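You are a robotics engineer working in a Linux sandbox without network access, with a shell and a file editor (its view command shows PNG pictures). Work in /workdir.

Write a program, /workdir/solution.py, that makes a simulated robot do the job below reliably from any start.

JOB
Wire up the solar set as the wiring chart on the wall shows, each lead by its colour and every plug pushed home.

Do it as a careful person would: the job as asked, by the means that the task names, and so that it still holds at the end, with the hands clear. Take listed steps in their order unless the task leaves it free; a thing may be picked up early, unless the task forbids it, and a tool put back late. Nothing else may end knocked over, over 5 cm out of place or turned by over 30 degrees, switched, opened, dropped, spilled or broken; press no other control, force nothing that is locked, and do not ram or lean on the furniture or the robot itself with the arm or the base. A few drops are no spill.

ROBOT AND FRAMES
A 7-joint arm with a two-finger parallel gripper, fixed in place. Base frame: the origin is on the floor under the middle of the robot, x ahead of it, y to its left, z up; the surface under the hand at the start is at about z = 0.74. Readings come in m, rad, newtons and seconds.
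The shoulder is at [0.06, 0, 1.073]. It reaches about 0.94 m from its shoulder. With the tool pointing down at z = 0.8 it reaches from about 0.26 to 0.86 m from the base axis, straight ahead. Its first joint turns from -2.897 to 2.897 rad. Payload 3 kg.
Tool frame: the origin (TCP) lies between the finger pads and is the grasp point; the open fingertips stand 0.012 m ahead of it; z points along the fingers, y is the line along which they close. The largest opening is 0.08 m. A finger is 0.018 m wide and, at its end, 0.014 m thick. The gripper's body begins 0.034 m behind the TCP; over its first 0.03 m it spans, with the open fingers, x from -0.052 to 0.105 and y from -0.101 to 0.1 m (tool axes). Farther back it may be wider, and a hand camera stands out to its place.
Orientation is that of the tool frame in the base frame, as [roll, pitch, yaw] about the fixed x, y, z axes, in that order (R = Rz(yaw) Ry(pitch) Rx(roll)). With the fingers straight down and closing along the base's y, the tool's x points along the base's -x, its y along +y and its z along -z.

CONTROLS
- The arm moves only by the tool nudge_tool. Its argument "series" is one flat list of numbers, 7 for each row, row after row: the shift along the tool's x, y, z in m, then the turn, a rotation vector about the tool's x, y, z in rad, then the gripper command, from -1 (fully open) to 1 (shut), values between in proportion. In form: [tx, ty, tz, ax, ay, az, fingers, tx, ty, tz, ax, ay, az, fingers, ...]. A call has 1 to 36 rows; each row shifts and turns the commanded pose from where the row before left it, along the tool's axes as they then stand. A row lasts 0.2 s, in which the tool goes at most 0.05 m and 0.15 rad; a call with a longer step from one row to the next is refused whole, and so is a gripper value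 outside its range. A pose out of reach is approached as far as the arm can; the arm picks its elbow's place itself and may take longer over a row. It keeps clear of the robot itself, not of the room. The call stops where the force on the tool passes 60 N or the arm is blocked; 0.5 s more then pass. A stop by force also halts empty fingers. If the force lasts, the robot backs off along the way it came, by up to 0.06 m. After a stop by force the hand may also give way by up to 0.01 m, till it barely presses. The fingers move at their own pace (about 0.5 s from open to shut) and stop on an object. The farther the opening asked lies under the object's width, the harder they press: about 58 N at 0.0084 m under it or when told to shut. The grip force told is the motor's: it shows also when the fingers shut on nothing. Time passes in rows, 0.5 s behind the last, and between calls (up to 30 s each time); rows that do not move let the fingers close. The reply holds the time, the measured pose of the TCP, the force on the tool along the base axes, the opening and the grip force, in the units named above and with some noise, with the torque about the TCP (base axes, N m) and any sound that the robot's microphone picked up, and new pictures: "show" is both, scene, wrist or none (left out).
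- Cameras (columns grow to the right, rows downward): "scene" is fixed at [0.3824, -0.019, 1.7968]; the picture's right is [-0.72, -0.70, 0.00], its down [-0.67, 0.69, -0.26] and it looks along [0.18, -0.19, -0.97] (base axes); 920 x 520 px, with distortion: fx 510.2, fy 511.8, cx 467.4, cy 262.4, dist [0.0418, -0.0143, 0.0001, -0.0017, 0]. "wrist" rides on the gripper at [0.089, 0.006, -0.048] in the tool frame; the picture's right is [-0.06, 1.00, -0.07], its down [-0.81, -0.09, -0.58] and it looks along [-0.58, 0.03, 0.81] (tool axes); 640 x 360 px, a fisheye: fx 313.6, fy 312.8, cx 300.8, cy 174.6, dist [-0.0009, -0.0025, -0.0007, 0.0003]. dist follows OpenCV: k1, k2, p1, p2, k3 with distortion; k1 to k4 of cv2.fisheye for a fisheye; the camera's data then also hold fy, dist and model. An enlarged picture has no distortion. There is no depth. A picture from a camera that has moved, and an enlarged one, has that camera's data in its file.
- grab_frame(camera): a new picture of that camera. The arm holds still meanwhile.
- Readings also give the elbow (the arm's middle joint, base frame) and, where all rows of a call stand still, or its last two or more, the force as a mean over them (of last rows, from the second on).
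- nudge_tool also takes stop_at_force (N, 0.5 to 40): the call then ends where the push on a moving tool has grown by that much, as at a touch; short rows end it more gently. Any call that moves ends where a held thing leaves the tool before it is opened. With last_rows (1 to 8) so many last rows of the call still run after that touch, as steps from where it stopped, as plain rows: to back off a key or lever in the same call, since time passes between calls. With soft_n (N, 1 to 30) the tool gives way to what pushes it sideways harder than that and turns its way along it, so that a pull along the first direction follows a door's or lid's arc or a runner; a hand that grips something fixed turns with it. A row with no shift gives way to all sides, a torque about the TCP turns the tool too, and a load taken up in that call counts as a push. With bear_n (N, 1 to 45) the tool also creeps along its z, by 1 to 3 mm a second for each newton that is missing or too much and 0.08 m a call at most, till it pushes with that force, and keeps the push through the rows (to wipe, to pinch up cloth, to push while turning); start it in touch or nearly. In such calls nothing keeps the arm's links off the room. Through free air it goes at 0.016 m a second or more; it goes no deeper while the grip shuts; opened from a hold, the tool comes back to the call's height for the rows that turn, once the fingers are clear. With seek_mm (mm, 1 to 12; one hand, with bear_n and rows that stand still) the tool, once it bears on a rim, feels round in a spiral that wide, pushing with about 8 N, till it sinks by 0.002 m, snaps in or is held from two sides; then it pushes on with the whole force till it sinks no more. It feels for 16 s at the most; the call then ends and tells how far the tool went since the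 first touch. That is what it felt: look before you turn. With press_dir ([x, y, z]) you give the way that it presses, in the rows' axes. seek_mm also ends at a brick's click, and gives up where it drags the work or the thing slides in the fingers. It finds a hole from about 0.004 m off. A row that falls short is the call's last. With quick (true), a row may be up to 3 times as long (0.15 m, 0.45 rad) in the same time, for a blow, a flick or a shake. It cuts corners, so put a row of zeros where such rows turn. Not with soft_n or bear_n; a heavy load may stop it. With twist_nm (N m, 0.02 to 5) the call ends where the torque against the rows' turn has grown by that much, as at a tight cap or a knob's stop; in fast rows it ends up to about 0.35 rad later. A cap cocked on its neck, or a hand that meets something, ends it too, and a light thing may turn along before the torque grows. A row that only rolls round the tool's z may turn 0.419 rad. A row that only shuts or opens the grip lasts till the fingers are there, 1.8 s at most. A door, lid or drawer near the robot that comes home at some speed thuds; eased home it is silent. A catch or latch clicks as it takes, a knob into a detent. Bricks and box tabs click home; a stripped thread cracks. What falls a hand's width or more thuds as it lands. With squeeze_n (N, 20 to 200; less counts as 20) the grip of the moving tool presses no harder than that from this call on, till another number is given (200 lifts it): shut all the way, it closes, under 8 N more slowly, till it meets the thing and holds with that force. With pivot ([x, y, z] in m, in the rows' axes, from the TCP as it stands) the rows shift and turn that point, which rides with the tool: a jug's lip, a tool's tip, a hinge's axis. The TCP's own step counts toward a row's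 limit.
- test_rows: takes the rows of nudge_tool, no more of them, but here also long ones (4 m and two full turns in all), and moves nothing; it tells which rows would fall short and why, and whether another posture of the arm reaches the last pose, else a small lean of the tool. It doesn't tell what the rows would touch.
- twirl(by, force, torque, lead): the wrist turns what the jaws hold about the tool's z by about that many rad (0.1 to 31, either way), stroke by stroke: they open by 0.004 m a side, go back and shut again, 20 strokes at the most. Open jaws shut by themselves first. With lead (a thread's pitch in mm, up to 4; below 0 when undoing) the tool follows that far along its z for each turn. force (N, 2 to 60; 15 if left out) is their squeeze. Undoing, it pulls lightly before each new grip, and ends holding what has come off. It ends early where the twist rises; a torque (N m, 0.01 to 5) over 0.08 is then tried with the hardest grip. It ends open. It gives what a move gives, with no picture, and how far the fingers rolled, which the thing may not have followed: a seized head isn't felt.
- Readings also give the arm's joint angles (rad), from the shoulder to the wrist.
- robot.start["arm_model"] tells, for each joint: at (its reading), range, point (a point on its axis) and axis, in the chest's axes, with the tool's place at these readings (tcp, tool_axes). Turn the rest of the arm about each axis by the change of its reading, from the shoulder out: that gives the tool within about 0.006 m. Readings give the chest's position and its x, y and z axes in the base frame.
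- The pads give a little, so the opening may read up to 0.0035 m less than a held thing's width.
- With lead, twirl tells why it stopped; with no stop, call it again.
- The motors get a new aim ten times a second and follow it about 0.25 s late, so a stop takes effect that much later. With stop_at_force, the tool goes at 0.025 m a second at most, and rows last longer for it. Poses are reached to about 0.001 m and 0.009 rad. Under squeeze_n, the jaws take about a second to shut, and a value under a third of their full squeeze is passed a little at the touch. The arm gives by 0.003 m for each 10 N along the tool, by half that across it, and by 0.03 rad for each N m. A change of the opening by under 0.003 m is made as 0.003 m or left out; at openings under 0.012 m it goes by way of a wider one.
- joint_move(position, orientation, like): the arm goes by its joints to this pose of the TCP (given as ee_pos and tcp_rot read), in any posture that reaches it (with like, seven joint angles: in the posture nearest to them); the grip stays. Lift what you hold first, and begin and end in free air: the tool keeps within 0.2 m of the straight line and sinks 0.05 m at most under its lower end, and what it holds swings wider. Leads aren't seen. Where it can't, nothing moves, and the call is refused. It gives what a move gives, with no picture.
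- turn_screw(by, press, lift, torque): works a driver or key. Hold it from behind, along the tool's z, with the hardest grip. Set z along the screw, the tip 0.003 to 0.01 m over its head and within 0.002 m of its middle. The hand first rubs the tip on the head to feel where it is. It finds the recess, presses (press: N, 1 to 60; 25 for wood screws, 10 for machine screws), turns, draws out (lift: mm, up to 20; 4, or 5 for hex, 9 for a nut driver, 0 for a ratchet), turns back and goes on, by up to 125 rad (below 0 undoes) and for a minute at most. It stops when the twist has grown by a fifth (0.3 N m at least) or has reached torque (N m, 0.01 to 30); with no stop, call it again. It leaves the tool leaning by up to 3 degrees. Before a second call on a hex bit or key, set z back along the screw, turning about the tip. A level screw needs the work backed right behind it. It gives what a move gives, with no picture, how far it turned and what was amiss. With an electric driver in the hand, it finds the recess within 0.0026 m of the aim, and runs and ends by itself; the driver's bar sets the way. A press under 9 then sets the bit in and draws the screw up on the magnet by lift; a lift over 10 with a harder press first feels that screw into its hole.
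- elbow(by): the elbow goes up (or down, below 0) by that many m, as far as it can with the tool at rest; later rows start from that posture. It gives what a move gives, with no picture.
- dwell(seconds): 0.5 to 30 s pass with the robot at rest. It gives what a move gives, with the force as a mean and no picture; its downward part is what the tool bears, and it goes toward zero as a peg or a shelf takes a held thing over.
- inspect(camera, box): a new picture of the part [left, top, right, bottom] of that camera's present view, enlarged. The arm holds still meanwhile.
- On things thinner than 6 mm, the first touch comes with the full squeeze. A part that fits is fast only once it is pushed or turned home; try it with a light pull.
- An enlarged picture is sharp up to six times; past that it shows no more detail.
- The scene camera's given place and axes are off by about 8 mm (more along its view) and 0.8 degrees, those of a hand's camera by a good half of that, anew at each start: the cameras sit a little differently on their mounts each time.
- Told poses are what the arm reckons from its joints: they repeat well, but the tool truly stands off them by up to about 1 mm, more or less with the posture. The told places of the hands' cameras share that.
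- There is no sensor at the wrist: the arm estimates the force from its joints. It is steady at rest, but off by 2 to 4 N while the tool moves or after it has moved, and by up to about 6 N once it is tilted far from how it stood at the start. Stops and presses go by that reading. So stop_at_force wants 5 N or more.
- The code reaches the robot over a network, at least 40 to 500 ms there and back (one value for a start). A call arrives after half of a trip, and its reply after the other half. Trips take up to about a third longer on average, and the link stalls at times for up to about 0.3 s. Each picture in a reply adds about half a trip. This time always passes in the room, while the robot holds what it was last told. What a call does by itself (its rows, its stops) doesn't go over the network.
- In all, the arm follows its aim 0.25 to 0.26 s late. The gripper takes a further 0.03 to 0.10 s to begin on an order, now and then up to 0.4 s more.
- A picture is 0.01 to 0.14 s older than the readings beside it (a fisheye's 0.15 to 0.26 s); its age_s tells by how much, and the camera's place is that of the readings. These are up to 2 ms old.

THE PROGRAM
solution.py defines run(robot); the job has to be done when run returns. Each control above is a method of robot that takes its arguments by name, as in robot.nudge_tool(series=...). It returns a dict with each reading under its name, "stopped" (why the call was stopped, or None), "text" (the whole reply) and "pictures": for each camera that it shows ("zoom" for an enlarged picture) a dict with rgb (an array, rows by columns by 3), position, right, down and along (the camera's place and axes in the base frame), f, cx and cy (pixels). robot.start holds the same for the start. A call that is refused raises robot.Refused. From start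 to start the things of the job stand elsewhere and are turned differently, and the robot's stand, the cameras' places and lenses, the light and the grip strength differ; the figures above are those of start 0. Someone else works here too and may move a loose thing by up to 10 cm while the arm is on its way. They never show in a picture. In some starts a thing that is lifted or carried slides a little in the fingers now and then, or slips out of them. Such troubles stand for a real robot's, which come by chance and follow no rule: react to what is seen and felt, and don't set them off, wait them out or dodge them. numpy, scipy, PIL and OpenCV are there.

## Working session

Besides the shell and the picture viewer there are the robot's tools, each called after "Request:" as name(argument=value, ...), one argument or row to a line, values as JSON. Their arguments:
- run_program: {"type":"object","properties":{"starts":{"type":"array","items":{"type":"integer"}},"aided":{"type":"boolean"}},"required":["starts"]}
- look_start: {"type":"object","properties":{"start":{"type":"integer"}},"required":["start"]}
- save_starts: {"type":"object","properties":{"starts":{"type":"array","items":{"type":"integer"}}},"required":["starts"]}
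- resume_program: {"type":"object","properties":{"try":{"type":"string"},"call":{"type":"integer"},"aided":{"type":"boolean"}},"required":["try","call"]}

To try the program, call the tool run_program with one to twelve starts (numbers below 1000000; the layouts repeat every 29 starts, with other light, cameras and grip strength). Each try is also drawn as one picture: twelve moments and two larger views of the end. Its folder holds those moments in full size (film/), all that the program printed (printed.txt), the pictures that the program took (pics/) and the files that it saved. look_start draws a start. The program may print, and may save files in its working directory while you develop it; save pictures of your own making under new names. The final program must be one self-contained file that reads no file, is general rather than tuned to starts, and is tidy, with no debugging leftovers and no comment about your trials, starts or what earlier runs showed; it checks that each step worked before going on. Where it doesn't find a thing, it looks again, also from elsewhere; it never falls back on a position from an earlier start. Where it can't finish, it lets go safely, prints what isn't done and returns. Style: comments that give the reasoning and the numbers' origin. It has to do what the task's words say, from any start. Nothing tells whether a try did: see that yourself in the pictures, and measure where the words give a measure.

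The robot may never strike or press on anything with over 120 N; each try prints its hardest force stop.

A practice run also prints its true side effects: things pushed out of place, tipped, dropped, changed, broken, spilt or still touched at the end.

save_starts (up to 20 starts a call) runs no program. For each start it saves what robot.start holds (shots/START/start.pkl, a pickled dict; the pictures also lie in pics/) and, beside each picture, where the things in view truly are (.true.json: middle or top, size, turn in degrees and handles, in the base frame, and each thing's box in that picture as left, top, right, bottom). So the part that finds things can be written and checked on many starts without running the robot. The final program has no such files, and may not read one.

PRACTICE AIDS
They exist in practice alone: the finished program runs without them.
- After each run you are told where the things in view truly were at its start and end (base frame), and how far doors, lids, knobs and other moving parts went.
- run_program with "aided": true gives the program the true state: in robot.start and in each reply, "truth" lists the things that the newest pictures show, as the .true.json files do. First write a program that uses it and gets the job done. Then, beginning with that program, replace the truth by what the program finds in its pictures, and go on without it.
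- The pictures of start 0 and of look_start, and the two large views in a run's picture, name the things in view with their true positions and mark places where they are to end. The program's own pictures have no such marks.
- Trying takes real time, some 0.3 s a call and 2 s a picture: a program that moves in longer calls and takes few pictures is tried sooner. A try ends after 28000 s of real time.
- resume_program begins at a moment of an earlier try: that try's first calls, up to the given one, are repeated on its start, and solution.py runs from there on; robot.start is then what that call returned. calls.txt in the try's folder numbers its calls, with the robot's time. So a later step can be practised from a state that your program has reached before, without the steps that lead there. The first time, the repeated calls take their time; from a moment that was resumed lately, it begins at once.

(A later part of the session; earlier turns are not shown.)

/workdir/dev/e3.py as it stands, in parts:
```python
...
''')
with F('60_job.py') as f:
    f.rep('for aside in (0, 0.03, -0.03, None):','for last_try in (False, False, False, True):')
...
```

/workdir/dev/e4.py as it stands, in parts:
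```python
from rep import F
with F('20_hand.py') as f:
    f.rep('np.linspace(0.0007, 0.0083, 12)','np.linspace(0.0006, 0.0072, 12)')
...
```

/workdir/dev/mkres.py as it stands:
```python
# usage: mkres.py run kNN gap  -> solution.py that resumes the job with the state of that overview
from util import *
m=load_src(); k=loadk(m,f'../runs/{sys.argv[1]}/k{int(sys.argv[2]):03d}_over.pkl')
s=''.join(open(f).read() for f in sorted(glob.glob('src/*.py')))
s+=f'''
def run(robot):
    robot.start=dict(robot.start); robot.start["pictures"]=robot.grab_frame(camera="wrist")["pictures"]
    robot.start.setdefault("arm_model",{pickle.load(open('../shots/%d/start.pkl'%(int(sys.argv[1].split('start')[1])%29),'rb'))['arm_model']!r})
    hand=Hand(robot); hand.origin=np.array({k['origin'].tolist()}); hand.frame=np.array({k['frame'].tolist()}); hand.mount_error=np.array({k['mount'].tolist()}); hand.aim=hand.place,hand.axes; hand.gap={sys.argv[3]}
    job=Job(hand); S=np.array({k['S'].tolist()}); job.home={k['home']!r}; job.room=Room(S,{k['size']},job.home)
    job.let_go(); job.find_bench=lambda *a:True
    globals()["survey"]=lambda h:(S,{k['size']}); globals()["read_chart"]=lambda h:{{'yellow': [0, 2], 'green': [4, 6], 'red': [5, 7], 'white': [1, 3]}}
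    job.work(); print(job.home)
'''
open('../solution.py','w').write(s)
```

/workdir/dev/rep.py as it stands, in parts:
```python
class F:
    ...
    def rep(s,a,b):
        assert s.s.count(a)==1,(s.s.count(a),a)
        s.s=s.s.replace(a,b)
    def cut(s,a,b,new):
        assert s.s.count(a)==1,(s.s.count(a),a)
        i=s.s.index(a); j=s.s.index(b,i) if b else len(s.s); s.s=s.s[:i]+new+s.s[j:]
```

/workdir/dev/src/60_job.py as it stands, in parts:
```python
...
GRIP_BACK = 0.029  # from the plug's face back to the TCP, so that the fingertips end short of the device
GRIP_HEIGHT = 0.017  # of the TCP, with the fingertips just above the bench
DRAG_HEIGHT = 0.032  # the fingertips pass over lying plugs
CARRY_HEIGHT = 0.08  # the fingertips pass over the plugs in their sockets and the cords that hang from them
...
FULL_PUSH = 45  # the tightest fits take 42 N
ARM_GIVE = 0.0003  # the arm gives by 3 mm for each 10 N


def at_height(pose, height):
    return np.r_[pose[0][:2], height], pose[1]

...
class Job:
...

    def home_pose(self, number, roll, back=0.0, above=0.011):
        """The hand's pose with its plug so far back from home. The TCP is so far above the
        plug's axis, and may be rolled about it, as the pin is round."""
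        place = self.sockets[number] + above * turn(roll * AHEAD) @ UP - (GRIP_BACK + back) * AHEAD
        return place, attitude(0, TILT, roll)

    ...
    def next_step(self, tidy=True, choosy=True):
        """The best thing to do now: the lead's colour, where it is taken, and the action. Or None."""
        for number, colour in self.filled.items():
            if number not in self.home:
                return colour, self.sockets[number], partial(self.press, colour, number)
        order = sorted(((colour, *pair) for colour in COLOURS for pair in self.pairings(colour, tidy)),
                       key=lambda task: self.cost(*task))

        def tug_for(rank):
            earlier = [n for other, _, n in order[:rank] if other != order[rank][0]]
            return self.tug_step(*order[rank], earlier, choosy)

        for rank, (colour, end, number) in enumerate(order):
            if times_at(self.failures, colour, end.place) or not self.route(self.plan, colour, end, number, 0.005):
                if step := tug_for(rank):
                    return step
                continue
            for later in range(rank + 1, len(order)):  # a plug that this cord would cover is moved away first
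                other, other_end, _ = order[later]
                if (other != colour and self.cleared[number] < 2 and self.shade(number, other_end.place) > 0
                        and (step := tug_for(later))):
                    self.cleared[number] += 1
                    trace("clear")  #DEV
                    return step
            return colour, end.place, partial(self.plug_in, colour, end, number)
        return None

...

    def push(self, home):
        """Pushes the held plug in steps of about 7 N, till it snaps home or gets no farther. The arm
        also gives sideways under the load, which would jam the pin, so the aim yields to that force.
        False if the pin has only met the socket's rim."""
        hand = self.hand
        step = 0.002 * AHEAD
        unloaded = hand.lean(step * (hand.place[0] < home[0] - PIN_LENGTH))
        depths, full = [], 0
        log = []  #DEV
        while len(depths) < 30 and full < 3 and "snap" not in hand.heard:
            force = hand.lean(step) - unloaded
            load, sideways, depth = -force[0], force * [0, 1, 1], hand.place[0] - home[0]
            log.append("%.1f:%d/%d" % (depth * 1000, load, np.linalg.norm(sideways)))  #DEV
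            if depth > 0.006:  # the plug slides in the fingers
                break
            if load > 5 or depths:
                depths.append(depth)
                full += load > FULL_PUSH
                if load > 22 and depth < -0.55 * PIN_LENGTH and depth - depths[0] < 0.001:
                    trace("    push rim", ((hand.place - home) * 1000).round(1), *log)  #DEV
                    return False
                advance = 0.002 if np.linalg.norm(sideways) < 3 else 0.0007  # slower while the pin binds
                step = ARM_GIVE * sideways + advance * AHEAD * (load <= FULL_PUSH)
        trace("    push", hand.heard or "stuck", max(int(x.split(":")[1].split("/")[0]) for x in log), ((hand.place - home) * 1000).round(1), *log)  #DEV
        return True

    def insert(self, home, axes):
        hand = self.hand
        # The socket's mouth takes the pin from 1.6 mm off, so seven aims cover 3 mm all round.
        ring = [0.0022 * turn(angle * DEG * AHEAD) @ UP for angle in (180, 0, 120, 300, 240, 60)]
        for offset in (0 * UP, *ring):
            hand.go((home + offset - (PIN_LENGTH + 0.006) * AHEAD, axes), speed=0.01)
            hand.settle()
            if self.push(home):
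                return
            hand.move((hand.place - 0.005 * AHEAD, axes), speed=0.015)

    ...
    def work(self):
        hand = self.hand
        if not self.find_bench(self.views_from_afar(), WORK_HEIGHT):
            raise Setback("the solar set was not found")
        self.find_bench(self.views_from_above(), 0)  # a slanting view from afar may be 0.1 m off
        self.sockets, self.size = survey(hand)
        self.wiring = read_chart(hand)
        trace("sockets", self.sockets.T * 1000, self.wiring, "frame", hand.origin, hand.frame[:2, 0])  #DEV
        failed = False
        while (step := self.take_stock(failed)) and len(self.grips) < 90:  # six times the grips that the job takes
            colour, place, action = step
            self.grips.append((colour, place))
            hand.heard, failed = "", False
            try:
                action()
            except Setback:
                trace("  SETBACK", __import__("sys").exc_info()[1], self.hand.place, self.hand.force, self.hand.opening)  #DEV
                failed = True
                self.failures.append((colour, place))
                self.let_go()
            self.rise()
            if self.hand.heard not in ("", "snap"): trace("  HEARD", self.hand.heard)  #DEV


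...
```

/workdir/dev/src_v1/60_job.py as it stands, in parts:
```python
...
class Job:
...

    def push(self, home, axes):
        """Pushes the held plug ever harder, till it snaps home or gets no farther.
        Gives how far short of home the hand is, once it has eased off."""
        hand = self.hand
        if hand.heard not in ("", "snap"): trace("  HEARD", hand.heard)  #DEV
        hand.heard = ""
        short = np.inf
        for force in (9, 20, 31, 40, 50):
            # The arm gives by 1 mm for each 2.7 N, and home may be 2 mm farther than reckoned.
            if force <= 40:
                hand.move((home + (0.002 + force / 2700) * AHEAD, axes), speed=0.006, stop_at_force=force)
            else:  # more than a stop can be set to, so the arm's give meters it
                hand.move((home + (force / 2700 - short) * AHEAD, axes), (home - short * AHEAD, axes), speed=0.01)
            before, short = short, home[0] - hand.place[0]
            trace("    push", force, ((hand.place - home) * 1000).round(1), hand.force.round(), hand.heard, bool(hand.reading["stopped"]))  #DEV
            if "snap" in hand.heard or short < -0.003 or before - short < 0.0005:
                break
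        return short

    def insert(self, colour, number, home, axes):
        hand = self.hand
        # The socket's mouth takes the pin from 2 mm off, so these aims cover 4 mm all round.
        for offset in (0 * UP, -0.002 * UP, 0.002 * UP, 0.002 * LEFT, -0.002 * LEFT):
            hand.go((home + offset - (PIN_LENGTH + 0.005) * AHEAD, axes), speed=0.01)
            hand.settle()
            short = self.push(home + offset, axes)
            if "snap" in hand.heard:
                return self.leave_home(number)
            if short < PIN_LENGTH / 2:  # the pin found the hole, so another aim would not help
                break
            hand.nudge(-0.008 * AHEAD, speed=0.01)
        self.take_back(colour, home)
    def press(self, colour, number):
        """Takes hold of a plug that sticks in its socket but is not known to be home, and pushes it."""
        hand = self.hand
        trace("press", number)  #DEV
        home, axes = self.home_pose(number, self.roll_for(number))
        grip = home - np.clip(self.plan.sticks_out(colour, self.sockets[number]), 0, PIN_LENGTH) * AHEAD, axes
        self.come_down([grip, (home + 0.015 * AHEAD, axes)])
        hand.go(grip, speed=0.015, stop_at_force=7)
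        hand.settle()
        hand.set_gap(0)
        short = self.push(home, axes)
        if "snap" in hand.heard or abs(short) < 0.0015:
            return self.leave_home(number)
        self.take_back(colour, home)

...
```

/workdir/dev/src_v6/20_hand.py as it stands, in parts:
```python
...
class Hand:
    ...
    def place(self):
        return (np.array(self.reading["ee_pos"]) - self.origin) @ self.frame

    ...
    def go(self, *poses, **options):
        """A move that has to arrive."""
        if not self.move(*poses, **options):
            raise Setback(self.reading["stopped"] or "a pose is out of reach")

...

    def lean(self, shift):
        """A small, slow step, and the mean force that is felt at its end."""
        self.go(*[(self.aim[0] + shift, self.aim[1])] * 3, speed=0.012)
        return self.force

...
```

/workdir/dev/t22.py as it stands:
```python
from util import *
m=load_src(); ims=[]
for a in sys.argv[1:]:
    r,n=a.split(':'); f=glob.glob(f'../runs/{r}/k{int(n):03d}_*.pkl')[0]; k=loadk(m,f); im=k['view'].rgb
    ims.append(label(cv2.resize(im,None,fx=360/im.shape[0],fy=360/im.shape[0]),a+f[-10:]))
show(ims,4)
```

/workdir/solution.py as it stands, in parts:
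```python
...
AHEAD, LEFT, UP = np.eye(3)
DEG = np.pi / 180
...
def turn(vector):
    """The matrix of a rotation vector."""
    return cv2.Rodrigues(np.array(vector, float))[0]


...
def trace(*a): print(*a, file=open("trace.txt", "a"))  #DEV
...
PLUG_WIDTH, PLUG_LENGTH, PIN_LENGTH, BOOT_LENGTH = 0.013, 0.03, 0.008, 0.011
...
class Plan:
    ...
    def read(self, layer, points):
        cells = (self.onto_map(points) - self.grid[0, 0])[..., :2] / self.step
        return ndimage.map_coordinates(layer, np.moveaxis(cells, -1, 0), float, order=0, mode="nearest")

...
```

```bash
cd /workdir/dev; grep -A6 "^plug_in white.*-> 1" ../runs/045_start1166/trace.txt | grep -E "^plug_in|  grip|push" | sed 's/roll 0//; s/\/[0-9]*//g' | cut -c1-190; L=""; for k in 21 25 31 55 62 70 76 85 105 116 122 144 152; do f=$(ls ../runs/045_start1166/k*_held.pkl | sed 's/.*\/k//; s/_.*//' | awk -v k=$k '$1+0>=k' | head -1); L="$L 045_start1166:$f"; done; sed -i 's/360/270/g; s/show(ims,4)/show(ims,5)/; s/a+f\[-10:\]/n/' t22.py; python3 t22.py $L
```

```text
plug_in white [-0.1378  0.0429] 42 -> 1
  grip [ 0.9 -0.5 -0. ] open -0.3  [0.227, 0.639, 0.311, 2.155, 1.122, 0.262, -2.136]
    push stuck 51 [-2.  -1.1  1.3] -9.5:0 -7.7:0 -6.3:0 -5.1:4 -4.1:7 -4.1:9 -3.9:14 -3.7:20 -3.5:23 -3.4:30 -2.7:34 -2.7:39 -2.2:44 -2.1:51 -2.0:51 -2.0:50
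plug_in white [-0.0952  0.1765] -4 -> 1
  grip [-0.3 -0.2 -0.2] open -0.6  [0.778, 0.696, -0.01, 2.302, -0.098, -0.347, 0.045]
    push rim [-6.   0.5  0.4] -10.1:0 -7.7:0 -6.1:1 -6.1:5 -6.1:11 -6.1:14 -6.1:18 -6.0:22
    push rim [-6.4  0.1 -1.8] -10.2:0 -8.6:0 -6.4:2 -6.4:8 -6.4:13 -6.3:19 -6.4:24
    push stuck 48 [-3.6 -0.5  2.9] -9.9:0 -7.7:0 -6.0:2 -5.2:4 -4.4:7 -4.3:12 -4.0:17 -4.0:23 -3.9:29 -3.9:29 -3.8:34 -4.0:40 -3.9:42 -3.8:48 -3.7:48 -3.6:47
plug_in white [-0.133   0.1779] 13 -> 1
  grip [-0.5 -0.2  0.4] open -0.8  [0.077, 0.871, 0.82, 2.307, 0.864, -0.483, -1.408]
    push stuck 46 [-3.3 -1.3  1.8] -9.9:0 -7.7:0 -6.4:1 -5.8:4 -4.8:6 -4.6:12 -4.6:14 -4.5:20 -4.4:27 -4.3:28 -4.1:35 -3.9:37 -3.8:43 -3.4:46 -3.3:45 -3.3:45
plug_in white [-0.1524  0.1944] 19 -> 1
  grip [-0.7 -0.4 -0. ] open 0.1  [0.838, 0.592, 0.063, 2.15, 2.225, 0.119, -2.492]
    push stuck 45 [-2.3 -0.6  1.4] -10.8:0 -8.9:0 -6.4:0 -5.9:4 -4.6:7 -4.4:8 -4.4:7 -4.1:11 -3.9:19 -3.2:24 -3.0:29 -2.9:30 -2.8:35 -2.5:39 -2.4:45 -2.4:45 -2.3:45
plug_in white [-0.1385  0.1554] 5 -> 1
  grip [-3.2  1.4  0.2] open -0.1  [0.155, 0.798, 0.695, 2.372, 0.7, -0.496, -1.066]
    push stuck 50 [-2.1 -1.2  1. ] -9.7:0 -7.5:0 -6.9:1 -6.1:6 -5.6:7 -5.5:7 -5.0:12 -4.9:19 -4.4:21 -4.0:26 -3.9:33 -3.3:35 -3.3:41 -2.3:45 -2.3:44 -2.2:48 -2.1:50
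plug_in white [-0.1052  0.1368] -1 -> 1
  grip [-2.2 -1.1  0.3] open -0.6  [0.476, 0.7, 0.269, 2.327, 0.222, -0.349, -0.45]
    push stuck 48 [-2.6 -0.2  0.3] -9.4:0 -8.0:0 -6.5:3 -5.9:5 -4.8:9 -4.3:14 -4.2:19 -4.3:25 -3.8:30 -3.6:34 -3.5:39 -2.7:44 -2.7:48 -2.7:48 -2.6:47
plug_in white [-0.1437  0.1302] 11 -> 1
  grip [-0.7  0.2 -0.2] open 0.1  [0.721, 0.613, 0.07, 2.114, 2.21, 0.098, -2.445]
    push stuck 47 [-0.9 -0.2  0.9] -9.5:0 -7.1:0 -6.2:2 -5.6:6 -4.4:11 -4.3:14 -3.4:19 -3.3:23 -2.6:28 -2.6:34 -2.5:38 -1.0:39 -0.9:47 -0.9:46 -0.9:46
plug_in white [-0.1185  0.2807] 59 -> 1
  grip [0.9 0.6 0.2] open -0.8  [0.447, 0.703, 0.518, 2.173, 0.899, 0.108, -1.909]
    push stuck 51 [-2.1 -0.5  2.3] -9.6:0 -7.6:0 -5.7:1 -4.9:4 -4.1:6 -3.8:8 -3.8:8 -3.6:14 -3.6:19 -3.6:25 -3.4:28 -3.2:34 -3.0:40 -2.3:44 -2.3:46 -2.1:45 -2.1:44 -2.1:51
plug_in white [-0.088   0.1118] -43 -> 1
  grip [-2.5  1.7 -0.2] open -0.8  [1.115, 0.744, -0.504, 2.087, -1.197, -0.042, 1.873]
    push stuck 45 [-3.6  0.1  1. ] -10.3:0 -8.5:0 -7.5:5 -6.5:7 -5.6:10 -5.5:16 -5.3:21 -4.9:27 -4.8:31 -4.4:35 -4.4:42 -3.6:45 -3.6:45 -3.6:45
plug_in white [-0.1184  0.1862] 17 -> 1
  grip [-1.1  1.1  0.6] open -0.8  [0.101, 0.873, 0.815, 2.248, 0.932, -0.41, -1.545]
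    push stuck 47 [-2.8 -0.6  1.1] -9.5:0 -7.6:0 -6.0:2 -5.3:5 -3.9:8 -3.9:13 -3.8:19 -3.6:25 -3.5:31 -3.5:31 -3.3:37 -2.8:42 -2.8:46 -2.8:47 -2.8:47
plug_in white [-0.1173  0.1181] -7 -> 1
  grip [-1.3 -0.8  0.1] open -1.0  [0.586, 0.679, 0.113, 2.361, 0.098, -0.384, -0.18]
    push stuck 47 [-3.3 -0.5  2. ] -10.5:0 -8.1:0 -6.4:0 -5.2:2 -4.5:8 -4.3:9 -4.3:15 -4.3:19 -4.0:24 -4.0:28 -4.0:30 -4.0:36 -3.7:41 -3.7:42 -3.5:47 -3.3:47 -3.3:47
plug_in white [-0.0953  0.1572] 23 -> 1
  grip [-0.8  0.2  0.2] open -1.0  [0.171, 0.801, 0.663, 2.19, 0.85, -0.227, -1.518]
    push stuck 51 [-0.6 -0.6  1.2] -9.6:0 -7.9:-1 -6.3:1 -5.7:3 -4.8:6 -4.1:12 -4.0:17 -3.5:21 -3.1:26 -2.8:32 -2.7:35 -2.7:39 -0.8:42 -0.7:46 -0.7:46 -0.7:44 -0.6:51
plug_in white [-0.2102  0.2583] 54 -> 1
  grip [-1.   0.2  0.1] open -0.8  [0.859, 0.494, 0.106, 2.358, 1.754, 0.298, -2.505]
    push snap 27 [ 0.8 -1.   1.4] -10.1:0 -7.7:0 -7.0:2 -6.3:7 -5.6:9 -4.7:14 -4.6:19 -3.4:19 -3.3:21 -3.2:27 -0.6:27 0.8:26
```

View /workdir/tmp/m.jpg

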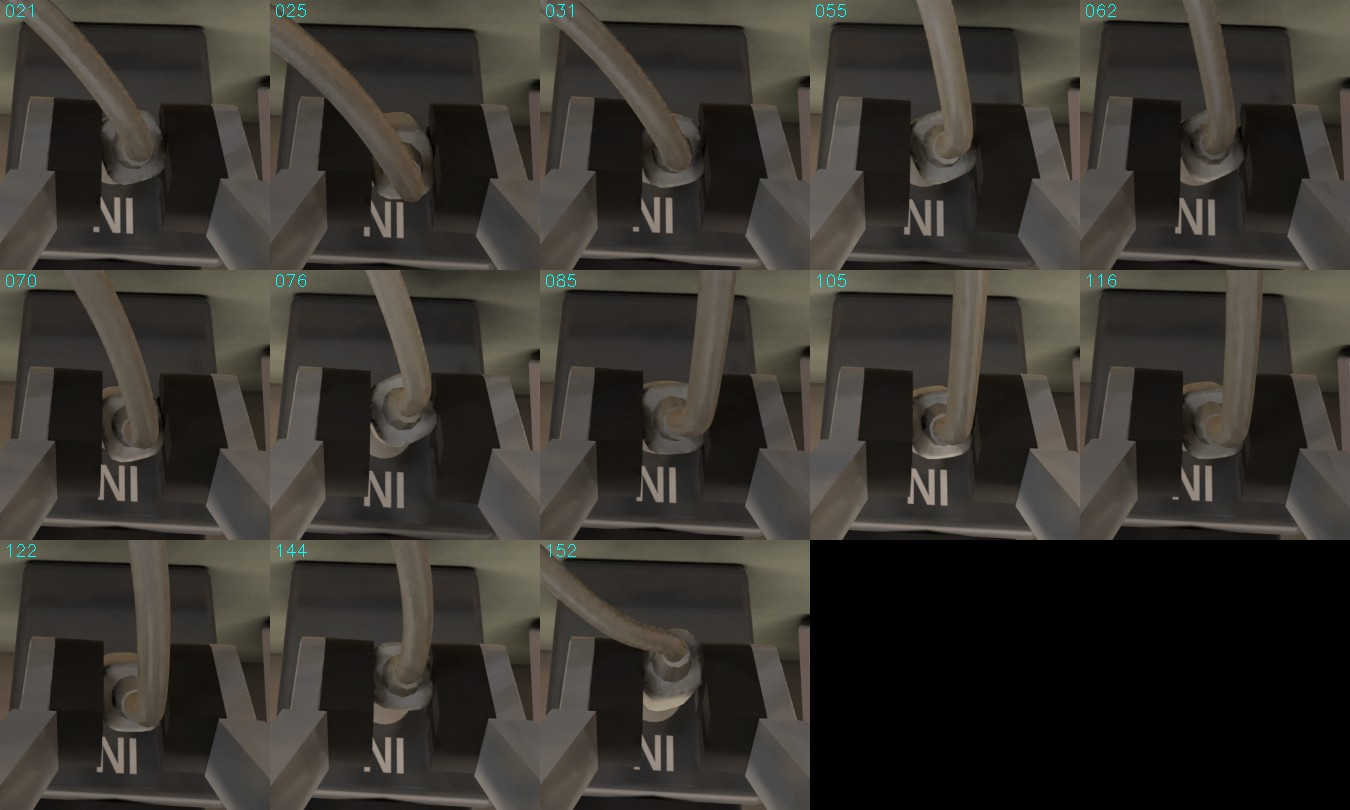

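```bash
cd /workdir/dev; cat > e.py <<'EOF'
from rep import F
with F('20_hand.py') as f:
    f.rep('''    def lean(self, shift):
        """A small, slow step, and the mean force that is felt at its end."""
        self.go(*[(self.aim[0] + shift, self.aim[1])] * 3, speed=0.012)''','''    def lean(self, shift, axes):
        """A small, slow step, and the mean force that is felt at its end."""
        self.go(*[(self.aim[0] + shift, axes)] * 3, speed=0.012)''')
with F('60_job.py') as f:
    f.rep('''ARM_GIVE = 0.0003  # the arm gives by 3 mm for each 10 N
''','''ARM_GIVE = 0.0003  # the arm gives by 3 mm for each 10 N
# A widening round of pitch and yaw. Pitched forward by over 2.5 degrees, the hand would meet the device.
ROCKING = [(-3, 0), (-3, 3), (0, 3), (2.5, 0), (0, -3), (-3, -3), (-6, 0), (-5, 5), (0, 6), (2.5, 3), (2.5, -3),
           (0, -6), (-5, -5), (0, 0)]
''')
    f.cut('''    def push(self, home):''','''    def insert(self''','''    def push(self, home, axes):
        """Pushes the held plug in steps of about 7 N, till it snaps home or gets no farther. The arm
        also gives sideways under the load, which would jam the pin, so the aim yields to that force.
        A plug that withstands the full push sits askew in the fingers, and is rocked about its pin.
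        False if the pin has only met the socket's rim."""
        hand = self.hand
        step, spin = 0.002 * AHEAD, np.eye(3)
        unloaded = hand.lean(step * (hand.place[0] < home[0] - PIN_LENGTH), axes)
        depths, rocked = [], 0
        log = []  #DEV
        while len(depths) < 45 and "snap" not in hand.heard:  # thrice the steps to the full push
            force = hand.lean(step, spin @ axes) - unloaded
            load, sideways, depth = -force[0], force * [0, 1, 1], hand.place[0] - home[0]
            log.append("%.1f:%d/%d" % (depth * 1000, load, np.linalg.norm(sideways)) + ("@%d" % rocked) * bool(rocked))  #DEV
            if depth > 0.006 or rocked == len(ROCKING):  # past home, the plug only slides in the fingers
                break
            if load > 5 or depths:
                depths.append(depth)
                if load > 22 and depth < -0.55 * PIN_LENGTH and depth - depths[0] < 0.001:
                    trace("    push rim", ((hand.place - home) * 1000).round(1), *log)  #DEV
                    return False
                advance = 0.002 if np.linalg.norm(sideways) < 3 and load < FULL_PUSH - 5 else 0.0007
                step = ARM_GIVE * sideways + advance * AHEAD * (load <= FULL_PUSH)
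            if load > FULL_PUSH or rocked:
                before, spin = spin, turn(np.array([0, *ROCKING[rocked]]) * DEG)
                step = step + (spin - before) @ [-GRIP_BACK, 0, GRIP_ABOVE]
                rocked += 1
        trace("    push", hand.heard or "stuck", max(int(x.split(":")[1].split("/")[0]) for x in log), ((hand.place - home) * 1000).round(1), *log)  #DEV
        return True

''')
    f.rep("if self.push(home):","if self.push(home, axes):")
    f.rep("            self.push(home)\n","            self.push(home, axes)\n")
    f.rep("back=0.0, above=0.011)","back=0.0, above=GRIP_ABOVE)")
    f.rep('''DRAG_HEIGHT = 0.032''','''GRIP_ABOVE = 0.011  # so far the TCP is then above the plug's axis
DRAG_HEIGHT = 0.032''')
EOF
python3 e.py; cat > callof.py <<'EOF'
# call number just before overview kNN
import sys,re
for a in sys.argv[1:]:
    r,k=a.split(':'); d='/workdir/runs/'+r
    t=float(re.search(r'== k%s t=(\d+)'%k,open(d+'/trace.txt').read())[1])
    C=[l.split() for l in open(d+'/calls.txt')]
    print(a,max(int(c[0]) for c in C if float(c[1])<t+.6 and c[3]=='inspect'))
EOF
python3 callof.py 045_start1166:{19,23,29,53,60} 041_start607:{34,38} 041_start280:{34,38} 041_start636:34; python3 mkres.py 045_start1166 19 0.024; sed -i 's/len(self.grips) < 90/len(self.grips) < 1/; s/self.cleared\[number\] < 2/False/' ../solution.py
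```

```text
045_start1166:19 995
045_start1166:23 1049
045_start1166:29 1152
045_start1166:53 1429
045_start1166:60 1513
041_start607:34 273
041_start607:38 331
041_start280:34 284
041_start280:38 341
041_start636:34 262
```

```bash
cd /workdir; ls; ls dev dev/src; wc -l dev/src/*; ls -d */ | head -50
```

```text
__pycache__
dev
pics
runs
shots
solution.py
start0
tmp
dev:
ba0.py
bench.pkl
build.sh
callof.py
coarse.py
e.py
e1.py
e2.py
e3.py
e4.py
ends.py
ex1.py
ex2.py
ex3.py
ex4.py
ex5.py
ex6.py
ex7.py
ex8.py
ex9.py
final.sh
final_042.py
held.py
lay.py
lib0.py
lint.py
mkp2.py
mkprobe.py
mkres.py
mont.py
pads.py
rep.py
seq.py
seq2.py
src
src_v1
src_v2
src_v3
src_v4
src_v5
src_v6
summ.py
t1.py
t10.py
t11.py
t12.py
t13.py
t14.py
t15.py
t16.py
t17.py
t18.py
t19.py
t2.py
t20.py
t21.py
t22.py
t23.py
t3.py
t4.py
t5.py
t6.py
t7.py
t8.py
t9.py
util.py
x_survey.npy
x_surveyz.npy

dev/src:
10_base.py
15_dev.py
20_hand.py
30_bench.py
40_sight.py
50_room.py
60_job.py
  146 dev/src/10_base.py
   15 dev/src/15_dev.py
  185 dev/src/20_hand.py
  141 dev/src/30_bench.py
  217 dev/src/40_sight.py
   54 dev/src/50_room.py
  696 dev/src/60_job.py
 1454 total
__pycache__/
dev/
pics/
runs/
shots/
start0/
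tmp/
```

```bash
cd /workdir/dev; cat src/10_base.py src/20_hand.py; cat build.sh final.sh
```

```text
"""Wires up the solar set as the chart on the wall shows.

The scene camera finds the bench roughly. The wrist camera then surveys the eight sockets, which
also calibrates it, and reads the chart. From there on the program repeats one cycle: map the
bench from above, do the one most useful step, take the hand clear. A step either plugs an end in,
or first draws it out to where it can be taken. A plug counts as home once it has been heard to
snap in, and for as long as it is seen in its socket.

Lengths are in metres and forces in newtons. Poses are pairs of place and axes in the bench frame:
x points into the sockets from the plane of their faces, y to the left from the controller's
middle, and z up from the bench top.
"""
import itertools
from collections import Counter
from contextlib import contextmanager, suppress
from dataclasses import dataclass
from functools import partial

import cv2
import numpy as np
from scipy import ndimage
from scipy.optimize import least_squares
from scipy.sparse import csgraph
from scipy.spatial import cKDTree
from scipy.spatial.transform import Rotation

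AHEAD, LEFT, UP = np.eye(3)
DEG = np.pi / 180


# ---------------------------------------------------------------- geometry

def unit(v):
    return v / np.linalg.norm(v, axis=-1, keepdims=True)


def wrap(angle):
    return (angle + np.pi) % (2 * np.pi) - np.pi


def turn(vector):
    """The matrix of a rotation vector."""
    return cv2.Rodrigues(np.array(vector, float))[0]


def turn_vector(matrix):
    return Rotation.from_matrix(matrix).as_rotvec()


def level(heading):
    """The level unit vector of a heading."""
    return np.array([np.cos(heading), np.sin(heading), 0.0])


def attitude(heading, tilt, roll=0.0):
    """Tool axes with the camera at the rear: the fingers point down, swung by
    tilt towards the heading and then rolled about it."""
    return turn(heading * UP) @ turn(roll * AHEAD) @ turn(-tilt * LEFT) @ np.diag([-1.0, 1.0, -1.0])


class View:
    """A picture, with its camera's lens, place and axes (right, down, along)."""

    def __init__(self, picture):
        self.rgb = np.asarray(picture["rgb"], np.float32)
        self.place = np.array(picture["position"], float)
        u, _, vt = np.linalg.svd(np.array([picture[k] for k in ("right", "down", "along")], float).T)
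        self.axes = u @ vt
        self.focal = np.array([picture["f"], picture.get("fy", picture["f"])], float)
        self.centre = np.array([picture["cx"], picture["cy"]], float)
        self.dist = picture.get("dist")
        self.fisheye = picture.get("model") == "fisheye"

    def project(self, points):
        x, y, z = np.moveaxis((points - self.place) @ self.axes, -1, 0)
        if self.fisheye:
            radius = np.hypot(x, y) + 1e-12
            angle = np.arctan2(radius, z)
            gain = angle * np.polyval([*self.dist[::-1], 1], angle ** 2) / radius
            a, b = x * gain, y * gain
        else:
            z = np.maximum(z, 1e-3)
            a, b = x / z, y / z
            if self.dist is not None:
                k1, k2, p1, p2, k3 = self.dist
                r2 = np.minimum(a * a + b * b, 2.5)  # the polynomial folds back outside the picture
                gain = np.polyval([k3, k2, k1, 1], r2)
                a, b = (a * gain + 2 * p1 * a * b + p2 * (r2 + 2 * a * a),
                        b * gain + 2 * p2 * a * b + p1 * (r2 + 2 * b * b))
        return np.stack([a, b], -1) * self.focal + self.centre

    def margin(self, points):
        """How many pixels inside the picture the points are."""
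        pixels = self.project(points)
        return np.minimum(pixels, np.array(self.rgb.shape[1::-1]) - 1 - pixels).min(-1)

    def colours(self, grid):
        """The colours seen at a grid of points (rows by columns by 3)."""
        return cv2.remap(self.rgb, self.project(grid).astype(np.float32), None, cv2.INTER_LINEAR)


class Kinematics:
    """The arm's own model, in the base frame."""

    def __init__(self, start):
        model = start["arm_model"]
        chest, axes = np.array(start["chest position"]), np.array(start["chest axes"])
        self.rest = np.array(model["at"])
        self.low, self.high = np.array(model["range"]).T
        self.points = np.array(model["point"]) @ axes + chest
        self.joint_axes = unit(np.array(model["axis"]) @ axes)
        self.tcp = np.array(model["tcp"]) @ axes + chest
        self.tool = (np.array(model["tool_axes"]) @ axes).T

    def forward(self, joints):
        rotation, shift = np.eye(3), np.zeros(3)
        points, axes = np.empty((7, 3)), np.empty((7, 3))
        for i, angle in enumerate(joints - self.rest):
            points[i], axes[i] = rotation @ self.points[i] + shift, rotation @ self.joint_axes[i]
            rotation = rotation @ turn(angle * self.joint_axes[i])
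            shift = points[i] - rotation @ self.points[i]
        return rotation @ self.tcp + shift, rotation @ self.tool, points, axes

    def carried(self, joints, place):
        """The tool's axes once shoulder and elbow alone have brought it to a place."""
        joints = np.array(joints, float)
        for _ in range(10):
            tcp, tool, points, joint_axes = self.forward(joints)
            joints[:4] += 0.5 * (place - tcp) @ np.linalg.pinv(np.cross(joint_axes, tcp - points)[:4])
        return tool

    def solve(self, place, axes, swing=0.0):
        """Joint angles for a pose, or None. The search sets out with the elbow
        up (swing 0), out to the right (1) or out to the left (-1)."""
        bearing = np.arctan2(*(place - self.points[0])[1::-1])
        twist = wrap(bearing - np.arctan2(-axes[0, 1], axes[1, 1]))
        joints = np.array([bearing - 0.7 * swing, 0.7, 0.7 * swing, 1.9, -0.9 * swing, 0.7, twist + 0.7 * swing])
        for _ in range(80):
            tcp, tool, points, joint_axes = self.forward(joints)
            error = np.r_[place - tcp, 0.3 * turn_vector(axes @ tool.T)]
            if np.linalg.norm(error) < 5e-4:
                return joints
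            jacobian = np.r_[np.cross(joint_axes, tcp - points).T, 0.3 * joint_axes.T]
            step = jacobian.T @ np.linalg.solve(jacobian @ jacobian.T + 5e-4 * np.eye(6), error)
            joints = np.clip(joints + step * min(1, 0.3 / abs(step).max()), self.low + 0.1, self.high - 0.1)
        return None


# ---------------------------------------------------------------- the robot

SNAG_FORCE = 12  # three times the force estimate's error in motion


class Setback(Exception):
    """A step did not work out; the caller makes the hand safe and looks again."""


class Hand:
    """Moves and looks. All poses are in the bench frame, once that is set."""

    def __init__(self, robot):
        self.robot = robot
        self.kinematics = Kinematics(robot.start)
        self.origin, self.frame = np.zeros(3), np.eye(3)
        self.mount_error = np.zeros(6)  # shift and turn of the wrist camera, in tool axes
        self.gap = 0.08  # the opening asked of the fingers
        self.reading = robot.start
        self.heard = ""
        self.aim = self.place, self.axes
        self.lens = View(robot.start["pictures"]["wrist"])
        self.lens.place = (self.lens.place - self.place) @ self.axes
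        self.lens.axes = self.axes.T @ self.lens.axes

    @property
    def place(self):
        return (np.array(self.reading["ee_pos"]) - self.origin) @ self.frame

    @property
    def axes(self):
        return self.frame.T @ Rotation.from_euler("xyz", self.reading["tcp_rot"]).as_matrix()

    @property
    def force(self):
        return np.array(self.reading.get("mean force", self.reading["contact_force"])) @ self.frame

    @property
    def opening(self):
        return self.reading["opening"]

    @property
    def shoulder(self):
        return (self.kinematics.points[0] - self.origin) @ self.frame

    def shift_frame(self, origin, heading):
        """Goes over to the frame that has this origin and heading in the present one."""
        spin = turn(heading * UP)
        self.origin, self.frame = self.origin + self.frame @ origin, self.frame @ spin
        self.aim = (self.aim[0] - origin) @ spin, spin.T @ self.aim[1]

    def posture(self, place, axes, swing=0.0):
        return self.kinematics.solve(self.origin + self.frame @ place, self.frame @ axes, swing)

    def reaches(self, place, axes):
        return any(self.posture(place, axes, swing) is not None for swing in (0, 1, -1))

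    def stiff_wristed(self, place):
        """The pose at a place if the hand gets there without turning its wrist."""
        axes = self.kinematics.carried(self.reading["joint angles"], self.origin + self.frame @ place)
        return place, self.frame.T @ axes

    def rows(self, poses, speed):
        """Rows of 0.2 s that lead from the commanded pose straight through the poses.
        Each turns by 0.12 rad at most, a fifth under the limit."""
        place, axes = self.aim
        fingers = 1 - self.gap / 0.04
        rows = []
        for goal, goal_axes in poses:
            shift, spin = goal - place, turn_vector(axes.T @ goal_axes)
            count = max(1, int(np.ceil(max(np.linalg.norm(shift) / (0.2 * speed), np.linalg.norm(spin) / 0.12))))
            for _ in range(count):
                rows.append([float(v) for v in (*(shift @ axes / count), *(spin / count), fingers)])
                axes = axes @ turn(spin / count)
            place = goal
        return rows

    def can_follow(self, *poses):
        """Whether the arm gets through the poses from its present posture."""
        series = []
        for (place, axes), (goal, goal_axes) in zip((self.aim, *poses), poses):
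            series += [*((goal - place) @ axes), *turn_vector(axes.T @ goal_axes), 0]
        verdict = self.robot.test_rows(series=[float(v) for v in series])["text"]
        if "fall short" in verdict: trace("test_rows:", verdict[:400], self.reading["joint angles"])  #DEV
        return "fall short" not in verdict

    def move(self, *poses, speed=0.2, **options):
        """Goes through the poses (place, axes). False if the arm stopped or fell short."""
        rows = self.rows(poses, speed)
        for first in range(0, len(rows), 36):
            self.reading = self.robot.nudge_tool(series=sum(rows[first:first + 36], []), **options)
            self.heard += str(self.reading.get("heard", ""))
            if self.reading["stopped"] or "out of reach" in self.reading["text"]:
                "as was asked" in str(self.reading["stopped"]) or trace("move:", self.reading["stopped"], [x for x in self.reading["text"].split("\n") if "reach" in x], self.reading["joint angles"])  #DEV
                self.aim = self.place, self.axes
                return False
        self.aim = poses[-1]
        return True

    def go(self, *poses, **options):
        """A move that has to arrive."""
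        if not self.move(*poses, **options):
            raise Setback(self.reading["stopped"] or "a pose is out of reach")

    def nudge(self, shift, **options):
        return self.move((self.aim[0] + shift, self.aim[1]), **options)

    def snags(self, pose):
        """Goes gently towards a pose; True if something held the hand back."""
        self.move(pose, stop_at_force=SNAG_FORCE)
        return bool(self.reading["stopped"])

    def rest(self):
        """Stands still, which lets the arm settle and gives the force as a mean."""
        self.move(self.aim, self.aim)

    def settle(self):
        """Takes out the error, up to a few mm, with which the arm has reached its aim."""
        self.rest()
        aim = self.aim
        if self.nudge(aim[0] - self.place):
            self.aim = aim

    def lean(self, shift, axes):
        """A small, slow step, and the mean force that is felt at its end."""
        self.go(*[(self.aim[0] + shift, axes)] * 3, speed=0.012)
        return self.force

    def set_gap(self, gap, gently=False):
        self.gap = gap
        self.move(self.aim, self.aim, squeeze_n=20 if gently else 200)  # the least limit there is, or none

    def swing_to(self, place, axes, swing=0.0):
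        """Goes by the joints into a fresh posture, which unwinds the wrist. Free air only."""
        like = self.posture(place, axes, swing)
        if like is None:
            return False
        try:
            self.reading = self.robot.joint_move(
                position=(self.origin + self.frame @ place).tolist(),
                orientation=Rotation.from_matrix(self.frame @ axes).as_euler("xyz").tolist(), like=like.tolist())
        except self.robot.Refused:
            trace("joint_move refused")  #DEV
            return False
        self.aim = self.place, self.axes
        return not self.reading["stopped"]

    def view(self, picture, on_wrist=True):
        view = View(picture)
        view.place, view.axes = (view.place - self.origin) @ self.frame, self.frame.T @ view.axes
        if on_wrist:
            view.place = view.place + self.axes @ self.mount_error[:3]
            view.axes = turn(self.axes @ self.mount_error[3:]) @ view.axes
        return view

    def look(self, camera="wrist"):
        return self.view(self.robot.grab_frame(camera=camera)["pictures"][camera], camera == "wrist")

    def zoom(self, points):
        """An enlarged wrist picture that takes in the points, as far as the camera sees them."""
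        size = np.array(self.lens.rgb.shape[1::-1])
        pixels = self.lens.project((points - self.place) @ self.axes - self.mount_error[:3])
        low = np.clip(pixels.min(0), 0, size - 40)
        high = np.clip(pixels.max(0), low + 40, size)
        reply = self.robot.inspect(camera="wrist", box=[int(v) for v in (*low, *high)])
        return self.view(reply["pictures"]["zoom"])

    def cord_on_pads(self):
        """Whether a cord hangs on the ledge that the top of each pad makes, and so hides some of
        the nearly black pads. These are 18 by 8 by 15 mm, and are looked for within 2 mm of their place."""
        y, way = np.meshgrid(self.opening / 2 + np.linspace(0.0006, 0.0072, 12), np.linspace(-0.016, 0.014, 40))
        x, z = 0.009 + np.minimum(way, 0), -0.0055 + np.maximum(way, 0)  # over the ledge, then down the face
        pads = self.place + np.hstack([np.dstack([x, y, z]), np.dstack([x, -y, z])]) @ self.axes.T
        view = self.zoom(np.reshape([pads + self.axes @ [0, edge, edge] for edge in (-0.005, 0.005)], (-1, 3)))
        hidden = []
        for shift in itertools.product([0], np.linspace(-0.002, 0.002, 11), np.linspace(-0.002, 0.002, 5)):
            colours = view.colours(pads + self.axes @ shift) + 10  # the offset calms the grain
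            ratio = colours / np.maximum(*(np.median(side, (0, 1)) for side in np.split(colours, 2)))
            tinted = ratio.max(2) > np.maximum(1.6 * ratio.min(2), 0.8)
            hidden.append(np.mean(tinted | (ratio.min(2) > 2.3)))  # direct light makes a pad only twice as bright
        n = keep("pads", view=view, place=self.place, axes=self.axes, opening=self.opening, share=min(hidden))  #DEV
        if min(hidden) > 0.01: trace("  pads", n, min(hidden))  #DEV
        return min(hidden) > 0.03
cd /workdir/dev && cat src/*.py > ../solution.py && python3 -m py_compile ../solution.py && wc -l ../solution.py
cd /workdir/dev && cat src/*.py | grep -v '#DEV' > ../solution.py && python3 -m py_compile ../solution.py && wc -l ../solution.py
```

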